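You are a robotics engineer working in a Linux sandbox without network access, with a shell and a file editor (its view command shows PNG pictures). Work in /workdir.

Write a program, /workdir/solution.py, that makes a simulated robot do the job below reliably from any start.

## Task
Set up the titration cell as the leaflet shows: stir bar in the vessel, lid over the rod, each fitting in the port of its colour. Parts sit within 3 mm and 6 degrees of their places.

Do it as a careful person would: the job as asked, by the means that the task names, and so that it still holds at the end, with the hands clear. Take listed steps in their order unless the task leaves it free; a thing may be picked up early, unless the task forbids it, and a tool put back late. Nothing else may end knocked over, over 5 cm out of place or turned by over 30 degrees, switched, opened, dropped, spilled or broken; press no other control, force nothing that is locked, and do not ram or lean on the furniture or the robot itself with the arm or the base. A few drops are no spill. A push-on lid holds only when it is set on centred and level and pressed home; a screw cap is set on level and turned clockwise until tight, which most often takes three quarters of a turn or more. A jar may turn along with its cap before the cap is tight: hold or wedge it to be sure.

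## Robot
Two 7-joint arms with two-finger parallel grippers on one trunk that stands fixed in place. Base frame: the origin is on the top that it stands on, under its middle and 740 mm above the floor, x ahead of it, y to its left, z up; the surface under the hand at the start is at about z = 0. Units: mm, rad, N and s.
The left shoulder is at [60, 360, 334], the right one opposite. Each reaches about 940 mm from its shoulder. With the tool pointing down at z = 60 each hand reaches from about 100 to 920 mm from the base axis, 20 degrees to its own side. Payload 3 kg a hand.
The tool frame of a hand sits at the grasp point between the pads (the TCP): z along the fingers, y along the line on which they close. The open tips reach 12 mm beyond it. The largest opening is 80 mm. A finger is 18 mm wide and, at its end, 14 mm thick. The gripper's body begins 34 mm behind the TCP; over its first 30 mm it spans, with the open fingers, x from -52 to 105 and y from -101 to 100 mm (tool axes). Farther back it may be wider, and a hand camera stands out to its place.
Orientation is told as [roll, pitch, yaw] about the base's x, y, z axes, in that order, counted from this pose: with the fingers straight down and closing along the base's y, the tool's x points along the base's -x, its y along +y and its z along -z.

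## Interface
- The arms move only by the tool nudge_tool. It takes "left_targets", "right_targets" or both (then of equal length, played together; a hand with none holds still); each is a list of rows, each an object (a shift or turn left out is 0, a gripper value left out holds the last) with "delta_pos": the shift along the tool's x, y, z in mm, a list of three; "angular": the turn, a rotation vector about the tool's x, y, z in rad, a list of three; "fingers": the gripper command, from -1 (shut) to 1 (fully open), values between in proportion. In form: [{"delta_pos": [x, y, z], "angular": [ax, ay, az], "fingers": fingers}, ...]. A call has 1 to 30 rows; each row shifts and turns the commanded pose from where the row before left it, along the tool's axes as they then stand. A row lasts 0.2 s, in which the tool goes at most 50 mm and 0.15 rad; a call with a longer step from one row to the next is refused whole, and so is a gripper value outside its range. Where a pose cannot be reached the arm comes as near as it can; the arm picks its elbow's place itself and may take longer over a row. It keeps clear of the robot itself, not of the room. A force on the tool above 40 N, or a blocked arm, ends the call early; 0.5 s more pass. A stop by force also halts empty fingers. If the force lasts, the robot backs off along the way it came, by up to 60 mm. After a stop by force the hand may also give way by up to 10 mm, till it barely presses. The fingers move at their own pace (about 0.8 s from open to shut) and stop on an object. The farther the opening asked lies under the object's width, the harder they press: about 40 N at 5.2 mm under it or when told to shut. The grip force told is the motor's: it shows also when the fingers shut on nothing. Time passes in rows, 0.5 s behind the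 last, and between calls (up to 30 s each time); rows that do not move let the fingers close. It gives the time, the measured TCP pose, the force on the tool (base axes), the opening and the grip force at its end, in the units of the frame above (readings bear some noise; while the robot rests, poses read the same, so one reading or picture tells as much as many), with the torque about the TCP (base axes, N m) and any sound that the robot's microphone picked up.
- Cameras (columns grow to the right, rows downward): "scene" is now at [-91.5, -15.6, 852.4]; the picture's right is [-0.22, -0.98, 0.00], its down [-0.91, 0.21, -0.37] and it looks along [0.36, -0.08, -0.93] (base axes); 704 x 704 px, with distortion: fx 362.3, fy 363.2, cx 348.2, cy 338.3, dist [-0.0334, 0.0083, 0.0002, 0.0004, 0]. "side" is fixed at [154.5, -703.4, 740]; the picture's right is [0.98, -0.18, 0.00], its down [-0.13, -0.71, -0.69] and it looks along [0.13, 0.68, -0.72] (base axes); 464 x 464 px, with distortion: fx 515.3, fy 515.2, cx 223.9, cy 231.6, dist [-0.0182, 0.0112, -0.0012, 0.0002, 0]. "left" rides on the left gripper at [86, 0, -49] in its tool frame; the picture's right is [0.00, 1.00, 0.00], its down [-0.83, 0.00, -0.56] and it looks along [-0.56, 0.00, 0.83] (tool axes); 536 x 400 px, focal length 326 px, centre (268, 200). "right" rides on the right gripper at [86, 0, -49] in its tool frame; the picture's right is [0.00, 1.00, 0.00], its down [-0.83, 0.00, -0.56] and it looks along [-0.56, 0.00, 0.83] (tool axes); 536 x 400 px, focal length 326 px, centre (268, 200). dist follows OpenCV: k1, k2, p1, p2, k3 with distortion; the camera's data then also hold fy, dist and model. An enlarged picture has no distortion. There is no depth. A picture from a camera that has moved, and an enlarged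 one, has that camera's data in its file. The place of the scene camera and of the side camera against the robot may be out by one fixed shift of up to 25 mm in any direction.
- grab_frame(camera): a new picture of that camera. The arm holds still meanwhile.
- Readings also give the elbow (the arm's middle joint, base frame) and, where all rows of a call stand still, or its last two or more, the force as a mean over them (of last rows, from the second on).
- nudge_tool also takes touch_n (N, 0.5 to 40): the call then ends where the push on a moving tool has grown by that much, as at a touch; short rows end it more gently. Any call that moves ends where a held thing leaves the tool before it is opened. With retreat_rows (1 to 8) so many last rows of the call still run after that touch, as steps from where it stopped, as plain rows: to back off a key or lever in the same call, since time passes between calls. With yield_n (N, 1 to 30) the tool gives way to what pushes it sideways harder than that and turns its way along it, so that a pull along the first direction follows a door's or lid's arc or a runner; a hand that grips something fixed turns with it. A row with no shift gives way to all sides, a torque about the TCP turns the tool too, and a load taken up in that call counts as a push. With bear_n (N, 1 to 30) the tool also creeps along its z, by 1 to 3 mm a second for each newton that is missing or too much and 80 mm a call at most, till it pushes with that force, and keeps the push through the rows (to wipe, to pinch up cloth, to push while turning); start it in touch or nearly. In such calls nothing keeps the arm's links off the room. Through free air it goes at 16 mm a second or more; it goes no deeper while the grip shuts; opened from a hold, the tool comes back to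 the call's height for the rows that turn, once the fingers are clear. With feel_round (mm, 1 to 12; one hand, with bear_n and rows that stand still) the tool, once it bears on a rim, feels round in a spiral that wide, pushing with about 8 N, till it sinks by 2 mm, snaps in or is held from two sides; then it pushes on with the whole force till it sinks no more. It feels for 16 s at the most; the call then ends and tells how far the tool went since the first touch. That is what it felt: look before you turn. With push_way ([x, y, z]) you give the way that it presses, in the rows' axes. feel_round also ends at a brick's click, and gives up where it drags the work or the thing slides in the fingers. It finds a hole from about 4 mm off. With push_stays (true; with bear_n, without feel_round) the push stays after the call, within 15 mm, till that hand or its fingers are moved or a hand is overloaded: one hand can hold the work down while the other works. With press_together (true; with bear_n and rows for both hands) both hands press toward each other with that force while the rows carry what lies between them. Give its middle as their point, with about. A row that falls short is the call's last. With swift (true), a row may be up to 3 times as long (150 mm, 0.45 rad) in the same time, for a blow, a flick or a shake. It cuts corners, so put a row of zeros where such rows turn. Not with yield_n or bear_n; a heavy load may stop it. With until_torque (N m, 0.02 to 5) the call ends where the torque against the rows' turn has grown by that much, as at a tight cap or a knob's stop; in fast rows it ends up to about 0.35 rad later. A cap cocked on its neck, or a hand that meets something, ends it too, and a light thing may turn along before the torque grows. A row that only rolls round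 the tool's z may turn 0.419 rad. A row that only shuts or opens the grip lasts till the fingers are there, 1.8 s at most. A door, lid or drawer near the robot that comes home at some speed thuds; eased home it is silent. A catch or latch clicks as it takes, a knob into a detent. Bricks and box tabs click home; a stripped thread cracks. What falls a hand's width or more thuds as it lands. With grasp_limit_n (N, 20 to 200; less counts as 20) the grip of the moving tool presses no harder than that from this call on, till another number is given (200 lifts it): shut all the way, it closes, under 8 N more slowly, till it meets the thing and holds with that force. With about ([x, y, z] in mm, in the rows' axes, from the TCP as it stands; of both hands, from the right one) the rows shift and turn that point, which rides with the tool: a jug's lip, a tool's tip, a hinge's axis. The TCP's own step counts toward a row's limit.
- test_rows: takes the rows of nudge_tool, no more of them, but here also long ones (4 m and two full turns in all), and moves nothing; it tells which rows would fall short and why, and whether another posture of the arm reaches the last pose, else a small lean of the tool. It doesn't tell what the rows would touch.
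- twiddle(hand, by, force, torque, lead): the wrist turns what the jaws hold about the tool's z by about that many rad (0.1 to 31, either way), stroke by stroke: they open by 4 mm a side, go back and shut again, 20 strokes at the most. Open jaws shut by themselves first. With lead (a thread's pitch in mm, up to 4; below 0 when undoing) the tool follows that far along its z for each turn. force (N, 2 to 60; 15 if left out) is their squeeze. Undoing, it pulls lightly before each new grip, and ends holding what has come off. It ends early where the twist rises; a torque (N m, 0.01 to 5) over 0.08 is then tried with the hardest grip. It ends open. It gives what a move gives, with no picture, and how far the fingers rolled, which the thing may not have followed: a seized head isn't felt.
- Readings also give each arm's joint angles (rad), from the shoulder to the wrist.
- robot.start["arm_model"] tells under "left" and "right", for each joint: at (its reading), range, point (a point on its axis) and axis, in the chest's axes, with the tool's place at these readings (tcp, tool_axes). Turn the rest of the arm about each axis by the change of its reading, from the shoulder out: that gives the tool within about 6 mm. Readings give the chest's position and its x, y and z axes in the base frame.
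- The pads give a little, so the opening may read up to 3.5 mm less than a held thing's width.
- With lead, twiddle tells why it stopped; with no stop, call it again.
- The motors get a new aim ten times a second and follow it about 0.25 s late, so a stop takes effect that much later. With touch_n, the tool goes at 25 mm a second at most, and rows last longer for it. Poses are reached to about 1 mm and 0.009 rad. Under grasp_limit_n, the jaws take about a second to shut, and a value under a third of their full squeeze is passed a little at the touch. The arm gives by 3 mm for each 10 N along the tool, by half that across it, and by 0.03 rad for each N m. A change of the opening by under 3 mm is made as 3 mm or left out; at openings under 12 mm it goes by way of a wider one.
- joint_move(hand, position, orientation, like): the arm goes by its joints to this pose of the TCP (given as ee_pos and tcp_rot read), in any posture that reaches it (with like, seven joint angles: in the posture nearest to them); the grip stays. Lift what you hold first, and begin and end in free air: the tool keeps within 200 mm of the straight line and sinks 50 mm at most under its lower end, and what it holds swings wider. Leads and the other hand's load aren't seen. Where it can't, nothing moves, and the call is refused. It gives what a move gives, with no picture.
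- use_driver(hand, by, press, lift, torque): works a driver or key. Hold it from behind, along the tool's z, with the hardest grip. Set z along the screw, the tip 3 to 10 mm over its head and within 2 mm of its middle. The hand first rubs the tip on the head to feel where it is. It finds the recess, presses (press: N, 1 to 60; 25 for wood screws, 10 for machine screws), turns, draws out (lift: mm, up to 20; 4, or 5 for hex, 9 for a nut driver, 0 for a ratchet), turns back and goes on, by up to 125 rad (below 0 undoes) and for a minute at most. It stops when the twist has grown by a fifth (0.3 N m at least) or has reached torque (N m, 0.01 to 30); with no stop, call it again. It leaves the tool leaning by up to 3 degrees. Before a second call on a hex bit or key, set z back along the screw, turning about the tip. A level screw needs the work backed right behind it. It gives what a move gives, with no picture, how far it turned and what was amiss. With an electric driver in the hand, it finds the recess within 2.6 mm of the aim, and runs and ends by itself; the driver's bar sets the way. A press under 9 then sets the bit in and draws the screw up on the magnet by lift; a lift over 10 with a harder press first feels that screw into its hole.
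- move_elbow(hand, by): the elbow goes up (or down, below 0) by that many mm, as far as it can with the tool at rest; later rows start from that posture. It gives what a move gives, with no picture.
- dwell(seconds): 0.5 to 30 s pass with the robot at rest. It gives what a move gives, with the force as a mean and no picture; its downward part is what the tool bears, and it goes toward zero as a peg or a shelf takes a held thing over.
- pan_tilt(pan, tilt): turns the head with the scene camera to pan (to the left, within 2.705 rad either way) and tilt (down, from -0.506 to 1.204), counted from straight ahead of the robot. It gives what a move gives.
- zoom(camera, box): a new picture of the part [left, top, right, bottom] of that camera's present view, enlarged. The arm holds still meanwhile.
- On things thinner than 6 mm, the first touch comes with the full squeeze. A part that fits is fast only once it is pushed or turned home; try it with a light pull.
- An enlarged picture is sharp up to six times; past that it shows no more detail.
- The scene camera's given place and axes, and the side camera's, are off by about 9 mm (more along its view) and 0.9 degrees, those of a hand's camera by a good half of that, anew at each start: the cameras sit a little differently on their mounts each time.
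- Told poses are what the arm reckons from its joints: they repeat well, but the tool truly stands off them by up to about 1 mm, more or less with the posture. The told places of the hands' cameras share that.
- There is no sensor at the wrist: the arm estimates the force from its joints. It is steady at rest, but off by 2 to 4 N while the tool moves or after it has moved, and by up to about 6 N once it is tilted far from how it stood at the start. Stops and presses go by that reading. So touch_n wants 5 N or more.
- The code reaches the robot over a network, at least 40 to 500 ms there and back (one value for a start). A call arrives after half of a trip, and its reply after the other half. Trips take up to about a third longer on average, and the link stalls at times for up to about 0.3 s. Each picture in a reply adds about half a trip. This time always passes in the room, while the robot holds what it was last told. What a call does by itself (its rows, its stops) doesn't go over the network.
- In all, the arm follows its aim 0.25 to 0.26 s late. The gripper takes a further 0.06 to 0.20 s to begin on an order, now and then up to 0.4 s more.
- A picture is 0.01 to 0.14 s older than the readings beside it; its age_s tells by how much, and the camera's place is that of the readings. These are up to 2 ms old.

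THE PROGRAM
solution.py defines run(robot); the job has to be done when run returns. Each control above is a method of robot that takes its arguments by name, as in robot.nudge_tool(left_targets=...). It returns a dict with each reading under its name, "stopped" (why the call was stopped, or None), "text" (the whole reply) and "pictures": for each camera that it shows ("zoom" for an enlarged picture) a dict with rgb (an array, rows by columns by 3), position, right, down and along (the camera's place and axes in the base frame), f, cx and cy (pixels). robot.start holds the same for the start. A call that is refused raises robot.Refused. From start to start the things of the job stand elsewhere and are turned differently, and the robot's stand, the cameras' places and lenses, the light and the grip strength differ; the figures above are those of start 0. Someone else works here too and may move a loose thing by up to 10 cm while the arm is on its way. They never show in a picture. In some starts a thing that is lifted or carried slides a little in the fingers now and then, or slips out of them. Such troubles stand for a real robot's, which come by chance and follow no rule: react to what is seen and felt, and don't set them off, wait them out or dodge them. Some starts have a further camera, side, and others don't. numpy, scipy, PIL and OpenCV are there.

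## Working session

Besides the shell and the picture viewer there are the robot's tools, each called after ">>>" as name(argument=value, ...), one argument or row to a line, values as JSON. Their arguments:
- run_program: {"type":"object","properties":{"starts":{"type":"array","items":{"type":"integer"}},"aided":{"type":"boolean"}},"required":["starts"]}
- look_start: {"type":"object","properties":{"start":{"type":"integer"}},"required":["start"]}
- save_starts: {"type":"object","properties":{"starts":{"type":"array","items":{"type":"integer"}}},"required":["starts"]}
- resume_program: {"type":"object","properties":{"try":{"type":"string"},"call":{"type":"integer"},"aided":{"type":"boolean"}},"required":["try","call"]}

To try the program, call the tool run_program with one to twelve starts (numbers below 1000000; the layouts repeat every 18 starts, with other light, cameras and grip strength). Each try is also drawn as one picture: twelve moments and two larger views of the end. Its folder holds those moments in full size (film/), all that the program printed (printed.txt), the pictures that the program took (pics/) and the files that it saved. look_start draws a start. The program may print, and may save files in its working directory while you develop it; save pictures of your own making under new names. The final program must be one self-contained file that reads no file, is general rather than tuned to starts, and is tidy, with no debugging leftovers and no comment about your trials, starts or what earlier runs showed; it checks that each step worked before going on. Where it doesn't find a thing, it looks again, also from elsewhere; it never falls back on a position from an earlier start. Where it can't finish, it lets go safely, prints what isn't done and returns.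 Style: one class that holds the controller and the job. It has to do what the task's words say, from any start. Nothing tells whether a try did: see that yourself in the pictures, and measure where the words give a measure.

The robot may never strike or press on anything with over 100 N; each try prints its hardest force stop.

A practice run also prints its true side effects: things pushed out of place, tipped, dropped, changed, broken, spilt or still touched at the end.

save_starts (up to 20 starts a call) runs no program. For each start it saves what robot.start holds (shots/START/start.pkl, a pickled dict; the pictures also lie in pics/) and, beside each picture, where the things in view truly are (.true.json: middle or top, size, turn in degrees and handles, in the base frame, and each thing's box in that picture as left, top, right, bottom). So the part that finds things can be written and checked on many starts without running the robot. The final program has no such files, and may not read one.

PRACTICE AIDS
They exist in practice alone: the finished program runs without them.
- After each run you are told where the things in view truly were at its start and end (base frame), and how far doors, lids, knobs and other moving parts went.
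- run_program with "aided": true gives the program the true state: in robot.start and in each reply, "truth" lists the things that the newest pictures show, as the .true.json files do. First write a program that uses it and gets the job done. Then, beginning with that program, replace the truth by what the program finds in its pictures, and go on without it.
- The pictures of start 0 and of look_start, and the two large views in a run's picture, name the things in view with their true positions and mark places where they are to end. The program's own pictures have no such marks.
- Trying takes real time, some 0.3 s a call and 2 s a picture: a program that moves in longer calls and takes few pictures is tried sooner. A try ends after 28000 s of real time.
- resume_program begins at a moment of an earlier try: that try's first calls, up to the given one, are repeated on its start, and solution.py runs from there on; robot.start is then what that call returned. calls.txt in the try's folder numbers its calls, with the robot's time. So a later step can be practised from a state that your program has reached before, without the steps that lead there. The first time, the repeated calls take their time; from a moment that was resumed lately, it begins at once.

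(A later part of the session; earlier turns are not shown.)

>>> run_program(
  starts=[1051,1052,1053,1054,1055,1056,1057,1058,1059],
)

```text
start 1051: the program ran to its end; ended at 507 s after 283 calls; force stops 0; side effects: none; picture: runs/041_start1051/film.png
truly, at the start (base frame, mm): cell stand middle [308.0, 72.0, 70.0], turned -6.0 degrees; titration vessel middle [29.0, 112.0, 43.0], turned -49.0 degrees; long stir bar middle [463.0, 237.0, 5.0], turned -81.0 degrees; cell lid middle [310.0, 272.0, 19.0], turned 44.0 degrees; electrode sleeve middle [302.0, -100.0, 98.0], turned -67.0 degrees; glass electrode middle [364.0, -247.0, 79.0], turned -67.0 degrees; dosing tip middle [333.0, -174.0, 81.0], turned -67.0 degrees; temperature probe middle [348.0, -211.0, 83.0], turned -67.0 degrees; drying tube middle [379.0, -284.0, 117.0], turned -67.0 degrees; port stopper middle [317.0, -137.0, 107.0], turned -67.0 degrees; leaflet middle [565.0, -38.0, 133.0], turned -92.0 degrees; fitting holder middle [340.0, -192.0, 49.0], turned -67.0 degrees
truly, at the end (base frame, mm): cell stand middle [308.0, 72.0, 70.0], turned -6.0 degrees; titration vessel middle [307.0, 60.0, 67.0], turned -145.0 degrees; long stir bar middle [307.0, 59.0, 33.0], turned 174.0 degrees; cell lid middle [308.0, 75.0, 121.0], turned -6.0 degrees; electrode sleeve middle [309.0, 85.0, 121.0], turned 70.0 degrees; glass electrode middle [309.0, 85.0, 114.0], turned -21.0 degrees; dosing tip middle [284.0, 70.0, 105.0], turned 124.0 degrees; temperature probe middle [331.0, 65.0, 107.0], turned 53.0 degrees; drying tube middle [289.0, 41.0, 140.0], turned 145.0 degrees; port stopper middle [319.0, 38.0, 131.0], turned -65.0 degrees
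The cell is set up.

start 1052: the program ran to its end; ended at 549 s after 310 calls; force stops 0; side effects: none; picture: runs/041_start1052/film.png
truly, at the start (base frame, mm): cell stand middle [380.0, 46.0, 70.0], turned -98.0 degrees; titration vessel middle [150.0, 65.0, 43.0], turned 38.0 degrees; long stir bar middle [194.0, 282.0, 5.0], turned 6.0 degrees; cell lid middle [343.0, 211.0, 19.0], turned 140.0 degrees; electrode sleeve middle [233.0, -62.0, 98.0], turned -120.0 degrees; glass electrode middle [154.0, -202.0, 79.0], turned -120.0 degrees; dosing tip middle [193.0, -132.0, 81.0], turned -120.0 degrees; temperature probe middle [174.0, -167.0, 83.0], turned -120.0 degrees; drying tube middle [134.0, -236.0, 117.0], turned -120.0 degrees; port stopper middle [213.0, -97.0, 107.0], turned -120.0 degrees; leaflet middle [593.0, 116.0, 133.0], turned -84.0 degrees; leaflet middle [621.0, -590.0, 133.0], turned -90.0 degrees; keeper disc middle [418.0, -425.0, 12.0], turned -90.0 degrees; slotted carrier middle [273.0, -425.0, 18.0], turned -90.0 degrees
truly, at the end (base frame, mm): cell stand middle [380.0, 46.0, 70.0], turned -98.0 degrees; titration vessel middle [368.0, 47.0, 67.0], turned 32.0 degrees; long stir bar middle [368.0, 47.0, 33.0], turned -97.0 degrees; cell lid middle [383.0, 45.0, 121.0], turned -97.0 degrees; electrode sleeve middle [392.0, 44.0, 121.0], turned -18.0 degrees; glass electrode middle [392.0, 45.0, 114.0], turned -97.0 degrees; dosing tip middle [378.0, 70.0, 105.0], turned -111.0 degrees; temperature probe middle [373.0, 22.0, 107.0], turned -23.0 degrees; drying tube middle [349.0, 64.0, 140.0], turned 54.0 degrees; port stopper middle [346.0, 34.0, 131.0], turned -177.0 degrees
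The cell is set up.

start 1053: the program ran to its end; ended at 567 s after 300 calls; force stops 0; side effects: none; picture: runs/041_start1053/film.png
truly, at the start (base frame, mm): cell stand middle [395.0, 381.0, 70.0], turned 45.0 degrees; titration vessel middle [421.0, 671.0, 43.0], turned 171.0 degrees; long stir bar middle [242.0, 639.0, 5.0], turned -123.0 degrees; cell lid middle [187.0, 504.0, 19.0], turned 122.0 degrees; electrode sleeve middle [211.0, 237.0, 98.0], turned -118.0 degrees; glass electrode middle [137.0, 96.0, 79.0], turned -118.0 degrees; dosing tip middle [174.0, 167.0, 81.0], turned -118.0 degrees; temperature probe middle [156.0, 131.0, 83.0], turned -118.0 degrees; drying tube middle [119.0, 60.0, 117.0], turned -118.0 degrees; port stopper middle [193.0, 202.0, 107.0], turned -118.0 degrees; leaflet middle [622.0, 350.0, 133.0], turned -90.0 degrees; keeper disc middle [418.0, -125.0, 12.0], turned -90.0 degrees; fitting holder middle [165.0, 149.0, 49.0], turned -118.0 degrees
truly, at the end (base frame, mm): cell stand middle [395.0, 381.0, 70.0], turned 45.0 degrees; titration vessel middle [404.0, 372.0, 67.0], turned 52.0 degrees; long stir bar middle [403.0, 371.0, 33.0], turned 45.0 degrees; cell lid middle [393.0, 382.0, 121.0], turned 45.0 degrees; electrode sleeve middle [385.0, 389.0, 121.0], turned 165.0 degrees; glass electrode middle [385.0, 388.0, 115.0], turned 91.0 degrees; dosing tip middle [381.0, 360.0, 105.0], turned 30.0 degrees; temperature probe middle [415.0, 394.0, 107.0], turned 58.0 degrees; drying tube middle [407.0, 347.0, 140.0], turned -1.0 degrees; port stopper middle [427.0, 367.0, 131.0], turned 62.0 degrees
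The cell is set up.

start 1054: the program ran to its end; ended at 673 s after 361 calls; force stops 0; side effects: none; picture: runs/041_start1054/film.png
truly, at the start (base frame, mm): cell stand middle [224.0, 149.0, 70.0], turned 151.0 degrees; titration vessel middle [441.0, 148.0, 43.0], turned 111.0 degrees; long stir bar middle [371.0, 424.0, 5.0], turned 172.0 degrees; cell lid middle [205.0, 343.0, 19.0], turned -46.0 degrees; electrode sleeve middle [131.0, -46.0, 98.0], turned -57.0 degrees; glass electrode middle [218.0, -180.0, 79.0], turned -57.0 degrees; dosing tip middle [175.0, -113.0, 81.0], turned -57.0 degrees; temperature probe middle [196.0, -147.0, 83.0], turned -57.0 degrees; drying tube middle [240.0, -214.0, 117.0], turned -57.0 degrees; port stopper middle [153.0, -80.0, 107.0], turned -57.0 degrees; leaflet middle [620.0, 94.0, 133.0], turned -90.0 degrees
truly, at the end (base frame, mm): cell stand middle [224.0, 149.0, 70.0], turned 151.0 degrees; titration vessel middle [230.0, 160.0, 67.0], turned -39.0 degrees; long stir bar middle [230.0, 160.0, 33.0], turned 151.0 degrees; cell lid middle [223.0, 146.0, 121.0], turned 151.0 degrees; electrode sleeve middle [219.0, 137.0, 121.0], turned -151.0 degrees; glass electrode middle [220.0, 137.0, 114.0], turned -163.0 degrees; dosing tip middle [248.0, 141.0, 105.0], turned -11.0 degrees; temperature probe middle [206.0, 164.0, 107.0], turned -163.0 degrees; drying tube middle [253.0, 170.0, 140.0], turned -89.0 degrees; port stopper middle [227.0, 185.0, 131.0], turned -115.0 degrees
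The cell is set up.

start 1055: the program ran to its end; ended at 602 s after 281 calls; force stops 0; side effects: none; picture: runs/041_start1055/film.png
truly, at the start (base frame, mm): cell stand middle [247.0, 61.0, 70.0], turned -78.0 degrees; titration vessel middle [404.0, 79.0, 43.0], turned -171.0 degrees; long stir bar middle [430.0, 200.0, 5.0], turned -114.0 degrees; cell lid middle [388.0, 365.0, 19.0], turned 168.0 degrees; electrode sleeve middle [291.0, -74.0, 98.0], turned -60.0 degrees; glass electrode middle [372.0, -212.0, 79.0], turned -60.0 degrees; dosing tip middle [331.0, -143.0, 81.0], turned -60.0 degrees; temperature probe middle [352.0, -177.0, 83.0], turned -60.0 degrees; drying tube middle [392.0, -246.0, 117.0], turned -60.0 degrees; port stopper middle [311.0, -108.0, 107.0], turned -60.0 degrees; leaflet middle [606.0, 3.0, 133.0], turned -86.0 degrees; fitting holder middle [341.0, -160.0, 49.0], turned -60.0 degrees; keeper disc middle [418.0, -425.0, 12.0], turned -90.0 degrees; slotted carrier middle [273.0, -425.0, 18.0], turned -90.0 degrees; leaflet middle [621.0, -590.0, 133.0], turned -90.0 degrees
truly, at the end (base frame, mm): cell stand middle [198.0, 103.0, 70.0], turned -72.0 degrees; titration vessel middle [187.0, 99.0, 67.0], turned -76.0 degrees; long stir bar middle [186.0, 98.0, 33.0], turned -73.0 degrees; cell lid middle [201.0, 104.0, 121.0], turned -72.0 degrees; electrode sleeve middle [211.0, 107.0, 121.0], turned 5.0 degrees; glass electrode middle [211.0, 107.0, 114.0], turned -162.0 degrees; dosing tip middle [187.0, 124.0, 105.0], turned -57.0 degrees; temperature probe middle [201.0, 79.0, 107.0], turned 122.0 degrees; drying tube middle [162.0, 107.0, 140.0], turned 78.0 degrees; port stopper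 middle [172.0, 79.0, 131.0], turned 26.0 degrees
vessel: the place for the vessel is not where it was
lid: the lid is not where it was
The cell is set up.

start 1056: the program ran to its end; ended at 594 s after 290 calls; force stops 0; side effects: none; picture: runs/041_start1056/film.png
truly, at the start (base frame, mm): cell stand middle [409.0, -4.0, 70.0], turned -137.0 degrees; titration vessel middle [257.0, 170.0, 43.0], turned -135.0 degrees; long stir bar middle [461.0, 277.0, 5.0], turned -33.0 degrees; cell lid middle [415.0, 381.0, 19.0], turned -114.0 degrees; electrode sleeve middle [141.0, 36.0, 98.0], turned -84.0 degrees; glass electrode middle [158.0, -124.0, 79.0], turned -84.0 degrees; dosing tip middle [149.0, -44.0, 81.0], turned -84.0 degrees; temperature probe middle [154.0, -84.0, 83.0], turned -84.0 degrees; drying tube middle [162.0, -163.0, 117.0], turned -84.0 degrees; port stopper middle [145.0, -4.0, 107.0], turned -84.0 degrees; leaflet middle [615.0, 149.0, 133.0], turned -90.0 degrees; keeper disc middle [418.0, -325.0, 12.0], turned -90.0 degrees; slotted carrier middle [273.0, -325.0, 18.0], turned -90.0 degrees; leaflet middle [622.0, -490.0, 133.0], turned -90.0 degrees; fitting holder middle [152.0, -64.0, 49.0], turned -84.0 degrees
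truly, at the end (base frame, mm): cell stand middle [409.0, -4.0, 70.0], turned -137.0 degrees; titration vessel middle [401.0, 5.0, 67.0], turned -136.0 degrees; long stir bar middle [400.0, 6.0, 33.0], turned 43.0 degrees; cell lid middle [411.0, -6.0, 121.0], turned -137.0 degrees; electrode sleeve middle [418.0, -13.0, 121.0], turned -16.0 degrees; glass electrode middle [418.0, -13.0, 114.0], turned 147.0 degrees; dosing tip middle [423.0, 16.0, 105.0], turned -77.0 degrees; temperature probe middle [389.0, -17.0, 107.0], turned -92.0 degrees; drying tube middle [398.0, 31.0, 140.0], turned 28.0 degrees; port stopper middle [376.0, 10.0, 131.0], turned -41.0 degrees
The cell is set up.

start 1057: the program ran to its end; ended at 489 s after 259 calls; force stops 0; side effects: none; picture: runs/041_start1057/film.png
truly, at the start (base frame, mm): cell stand middle [416.0, -11.0, 70.0], turned 0.0 degrees; titration vessel middle [246.0, 65.0, 43.0], turned 122.0 degrees; long stir bar middle [344.0, 93.0, 5.0], turned -120.0 degrees; cell lid middle [388.0, 357.0, 19.0], turned -48.0 degrees; electrode sleeve middle [218.0, -100.0, 98.0], turned -97.0 degrees; glass electrode middle [200.0, -259.0, 79.0], turned -97.0 degrees; dosing tip middle [209.0, -179.0, 81.0], turned -97.0 degrees; temperature probe middle [204.0, -219.0, 83.0], turned -97.0 degrees; drying tube middle [195.0, -298.0, 117.0], turned -97.0 degrees; port stopper middle [214.0, -139.0, 107.0], turned -97.0 degrees; leaflet middle [603.0, 83.0, 133.0], turned -89.0 degrees; keeper disc middle [418.0, -475.0, 12.0], turned -90.0 degrees; slotted carrier middle [273.0, -475.0, 18.0], turned -90.0 degrees; fitting holder middle [207.0, -199.0, 49.0], turned -97.0 degrees; leaflet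 middle [622.0, -640.0, 133.0], turned -90.0 degrees
truly, at the end (base frame, mm): cell stand middle [416.0, -11.0, 70.0], turned 0.0 degrees; titration vessel middle [417.0, -24.0, 67.0], turned -101.0 degrees; long stir bar middle [417.0, -23.0, 33.0], turned 1.0 degrees; cell lid middle [416.0, -8.0, 121.0], turned 0.0 degrees; electrode sleeve middle [417.0, 2.0, 121.0], turned -105.0 degrees; glass electrode middle [417.0, 1.0, 114.0], turned -134.0 degrees; dosing tip middle [393.0, -16.0, 105.0], turned 105.0 degrees; temperature probe middle [440.0, -15.0, 107.0], turned 76.0 degrees; drying tube middle [402.0, -43.0, 140.0], turned 17.0 degrees; port stopper middle [431.0, -43.0, 131.0], turned -38.0 degrees
The cell is set up.

start 1058: the program ran to its end; ended at 657 s after 285 calls; force stops 0; side effects: none; picture: runs/041_start1058/film.png
truly, at the start (base frame, mm): cell stand middle [174.0, 198.0, 70.0], turned -130.0 degrees; titration vessel middle [317.0, 423.0, 43.0], turned -172.0 degrees; long stir bar middle [469.0, 370.0, 5.0], turned 71.0 degrees; cell lid middle [352.0, 293.0, 19.0], turned -95.0 degrees; electrode sleeve middle [275.0, 16.0, 98.0], turned -75.0 degrees; glass electrode middle [316.0, -139.0, 79.0], turned -75.0 degrees; dosing tip middle [296.0, -61.0, 81.0], turned -75.0 degrees; temperature probe middle [306.0, -100.0, 83.0], turned -75.0 degrees; drying tube middle [327.0, -177.0, 117.0], turned -75.0 degrees; port stopper middle [286.0, -23.0, 107.0], turned -75.0 degrees; leaflet middle [622.0, 150.0, 133.0], turned -90.0 degrees; fitting holder middle [301.0, -81.0, 49.0], turned -75.0 degrees
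truly, at the end (base frame, mm): cell stand middle [174.0, 198.0, 70.0], turned -130.0 degrees; titration vessel middle [165.0, 206.0, 67.0], turned -124.0 degrees; long stir bar middle [165.0, 207.0, 33.0], turned 50.0 degrees; cell lid middle [176.0, 197.0, 121.0], turned -131.0 degrees; electrode sleeve middle [183.0, 190.0, 121.0], turned -9.0 degrees; glass electrode middle [183.0, 191.0, 114.0], turned -144.0 degrees; dosing tip middle [186.0, 219.0, 105.0], turned 9.0 degrees; temperature probe middle [155.0, 183.0, 107.0], turned -85.0 degrees; drying tube middle [159.0, 231.0, 140.0], turned -9.0 degrees; port stopper middle [139.0, 209.0, 131.0], turned -168.0 degrees
The cell is set up.

start 1059: the program ran to its end; ended at 637 s after 368 calls; force stops 0; side effects: none; picture: runs/041_start1059/film.png
truly, at the start (base frame, mm): cell stand middle [414.0, 196.0, 70.0], turned -54.0 degrees; titration vessel middle [209.0, 253.0, 43.0], turned 2.0 degrees; long stir bar middle [466.0, 422.0, 5.0], turned -20.0 degrees; cell lid middle [133.0, 490.0, 19.0], turned 119.0 degrees; electrode sleeve middle [224.0, 116.0, 98.0], turned -84.0 degrees; glass electrode middle [239.0, -43.0, 79.0], turned -84.0 degrees; dosing tip middle [232.0, 36.0, 81.0], turned -84.0 degrees; temperature probe middle [235.0, -3.0, 83.0], turned -85.0 degrees; drying tube middle [243.0, -83.0, 117.0], turned -84.0 degrees; port stopper middle [228.0, 76.0, 107.0], turned -84.0 degrees; leaflet middle [622.0, 250.0, 133.0], turned -90.0 degrees; fitting holder middle [233.0, 16.0, 49.0], turned -84.0 degrees
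truly, at the end (base frame, mm): cell stand middle [414.0, 196.0, 70.0], turned -54.0 degrees; titration vessel middle [404.0, 190.0, 67.0], turned -142.0 degrees; long stir bar middle [404.0, 191.0, 33.0], turned -51.0 degrees; cell lid middle [416.0, 197.0, 121.0], turned -54.0 degrees; electrode sleeve middle [425.0, 203.0, 121.0], turned -115.0 degrees; glass electrode middle [425.0, 203.0, 114.0], turned -24.0 degrees; dosing tip middle [397.0, 212.0, 105.0], turned -105.0 degrees; temperature probe middle [425.0, 174.0, 107.0], turned -160.0 degrees; drying tube middle [379.0, 189.0, 140.0], turned -85.0 degrees; port stopper middle [396.0, 165.0, 131.0], turned 90.0 degrees
stir bar: the grip on the stir bar failed
stir bar: the stir bar is not where it was
The cell is set up.
```

```bash
cd /workdir/dev; python3 - <<'E'
import re
s=open('ag1.py').read()
new='''D={
1042:"268 165 -173 266 177 67 267 177 33 -173 268 162 121 -173 270 152 121 269 152 114 291 173 105 244 166 107 278 199 140 250 195 131",
1043:"190 75 61 201 69 67 200 68 33 -119 188 77 121 62 179 81 121 179 81 114 183 52 105 206 94 107 212 47 140 226 73 131",
1044:"249 -35 -105 237 -31 67 236 -31 33 -106 251 -35 121 -104 261 -37 121 261 -37 114 250 -10 105 238 -56 107 220 -12 140 214 -41 131",
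1045:"402 312 -121 391 319 67 392 319 33 -121 404 311 121 -121 413 306 121 413 306 114 410 336 105 385 294 107 381 342 140 366 317 131",
1046:"336 75 -73 324 72 67 324 71 33 108 338 76 121 -74 347 79 121 347 79 114 324 97 105 338 52 107 300 80 140 308 52 131",
1047:"400 -61 -156 395 -50 67 395 -50 33 25 401 -64 121 -155 406 -73 121 406 -73 114 420 -47 105 377 -67 107 400 -25 140 373 -38 131",
1048:"408 224 58 420 218 67 419 217 33 59 407 226 121 59 398 231 121 398 231 114 401 201 105 425 242 107 430 195 140 445 221 131",
1049:"409 -1 48 419 -9 67 419 -10 33 -132 407 2 121 48 400 9 121 401 9 114 397 -21 105 428 14 107 424 -33 140 444 -11 131",
1050:"315 126 -126 305 133 67 305 133 33 54 317 124 121 -125 324 118 121 325 118 114 324 148 105 297 109 107 296 157 140 280 133 131",
1051:"308 72 -6 307 60 67 307 59 33 174 308 75 121 -6 309 85 121 309 85 114 284 70 105 331 65 107 289 41 140 319 38 131",
1052:"380 46 -98 368 47 67 368 47 33 -97 383 45 121 -97 392 44 121 392 45 114 378 70 105 373 22 107 349 64 140 346 34 131",
1053:"395 381 45 404 372 67 403 371 33 45 393 382 121 45 385 389 121 385 388 115 381 360 105 415 394 107 407 347 140 427 367 131",
1054:"224 149 151 230 160 67 230 160 33 151 223 146 121 151 219 137 121 220 137 114 248 141 105 206 164 107 253 170 140 227 185 131",
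1055:"198 103 -72 187 99 67 186 98 33 -73 201 104 121 -72 211 107 121 211 107 114 187 124 105 201 79 107 162 107 140 172 79 131",
1056:"409 -4 -137 401 5 67 400 6 33 43 411 -6 121 -137 418 -13 121 418 -13 114 423 16 105 389 -17 107 398 31 140 376 10 131",
1057:"416 -11 0 417 -24 67 417 -23 33 1 416 -8 121 0 417 2 121 417 1 114 393 -16 105 440 -15 107 402 -43 140 431 -43 131",
1058:"174 198 -130 165 206 67 165 207 33 50 176 197 121 -131 183 190 121 183 191 114 186 219 105 155 183 107 159 231 140 139 209 131",
1059:"414 196 -54 404 190 67 404 191 33 -51 416 197 121 -54 425 203 121 425 203 114 397 212 105 425 174 107 379 189 140 396 165 131"}
'''
exec(s[:s.index('D={')]+new+s[s.index('for k,s'):])
E
cd ..; cmp solution.py final_v4.py && echo final build in place; grep -cE "open\(|pickle|truth|imread|imwrite" solution.py; tail -4 solution.py
```

```text
1042 [0.6 0.7 0.6 0.8 0.8 0.4 0.9 0.7 0.9] bar 0 lid 0
1043 [0.1 1.3 0.8 0.1 0.1 0.4 0.6 0.9 1. ] bar 0 lid 1
1044 [0.8 1.2 0.8 1.2 1.2 1.  0.8 1.2 0.5] bar -1 lid 1
1045 [0.6 0.9 0.3 0.5 0.5 1.2 0.7 0.8 0.8] bar 0 lid 0
1046 [0.7 0.3 0.5 1.  1.  0.8 1.2 0.7 1.2] bar 1 lid -1
1047 [0.4 0.4 0.7 1.1 1.1 0.2 1.  0.2 1. ] bar 1 lid 1
1048 [1.5 0.5 1.3 0.7 0.7 1.6 0.5 2.2 2.4] bar 1 lid 1
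1049 [0.8 1.  1.3 1.7 2.1 0.9 0.7 1.  1.3] bar 0 lid 0
1050 [0.4 0.4 0.5 1.3 0.7 1.1 0.6 1.2 0.4] bar 0 lid 1
1051 [0.5 0.6 0.6 0.6 0.6 0.3 0.3 1.  0.2] bar 0 lid 0
1052 [0.8 0.8 0.8 0.5 0.8 0.6 1.5 1.3 2.1] bar 1 lid 1
1053 [0.2 1.4 0.8 1.4 2.4 1.  0.5 0.9 2. ] bar 0 lid 0
1054 [0.1 0.1 0.8 1.5 2.3 1.1 0.9 0.6 0.3] bar 0 lid 0
1055 [0.9 1.1 0.7 1.1 1.1 0.9 0.2 0.4 0.6] bar -1 lid 0
1056 [0.5 1.  0.3 0.5 0.5 0.3 0.7 1.2 0.1] bar 0 lid 0
1057 [1.1 1.1 0.5 1.1 1.1 0.8 0.8 1.  0.8] bar 1 lid 0
1058 [0.6 1.1 0.6 0.6 1.2 0.5 0.2 0.9 1.3] bar 0 lid -1
1059 [1.4 2.4 0.5 1.  1.  0.9 0.9 0.4 0.2] bar 3 lid 0
final build in place
0


def run(robot):
    TitrationCell(robot).run()
```

View /workdir/runs/041_start1059/film.png

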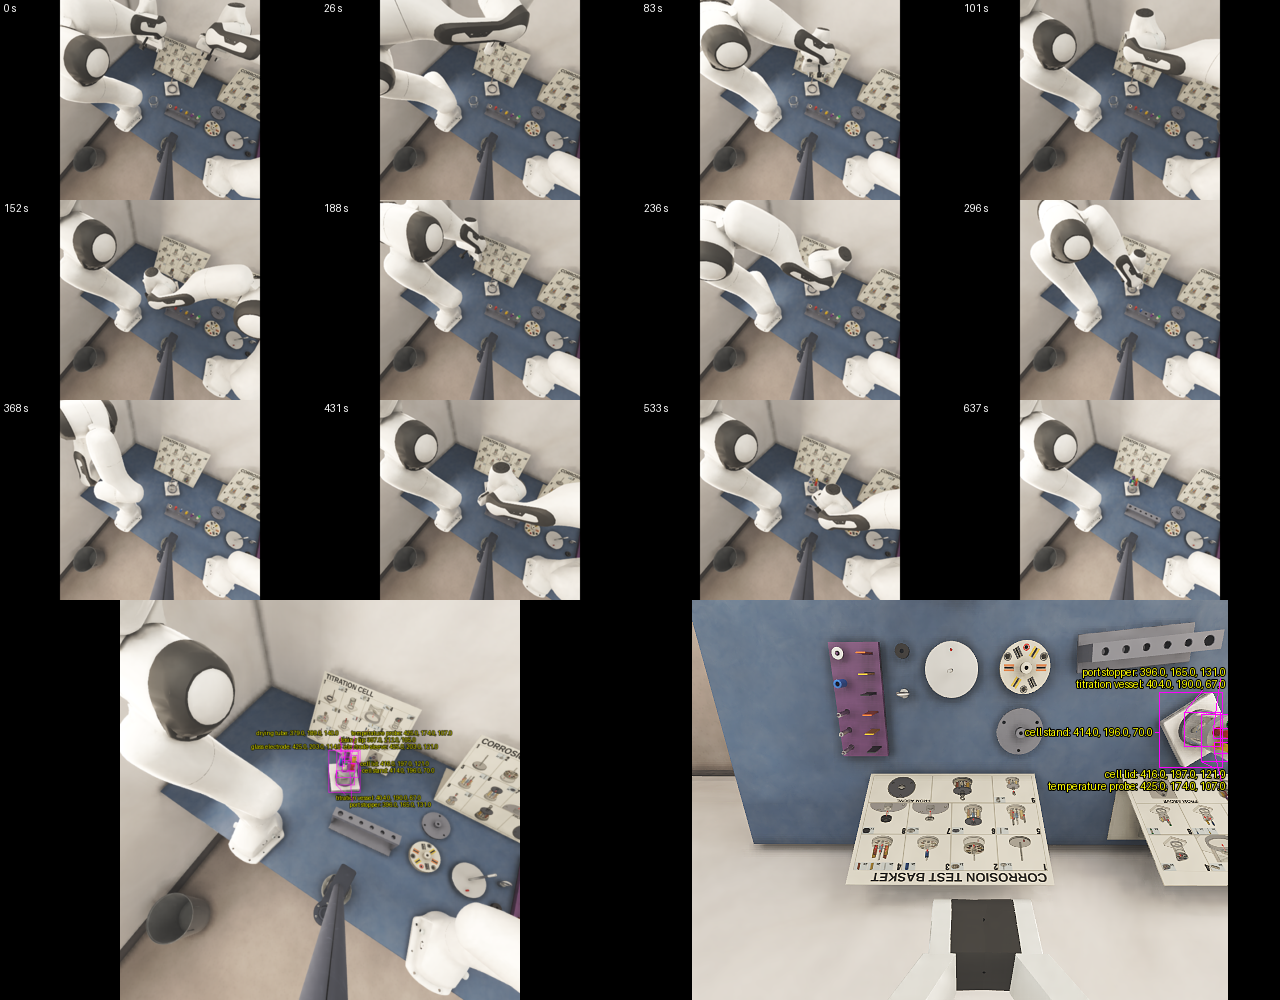

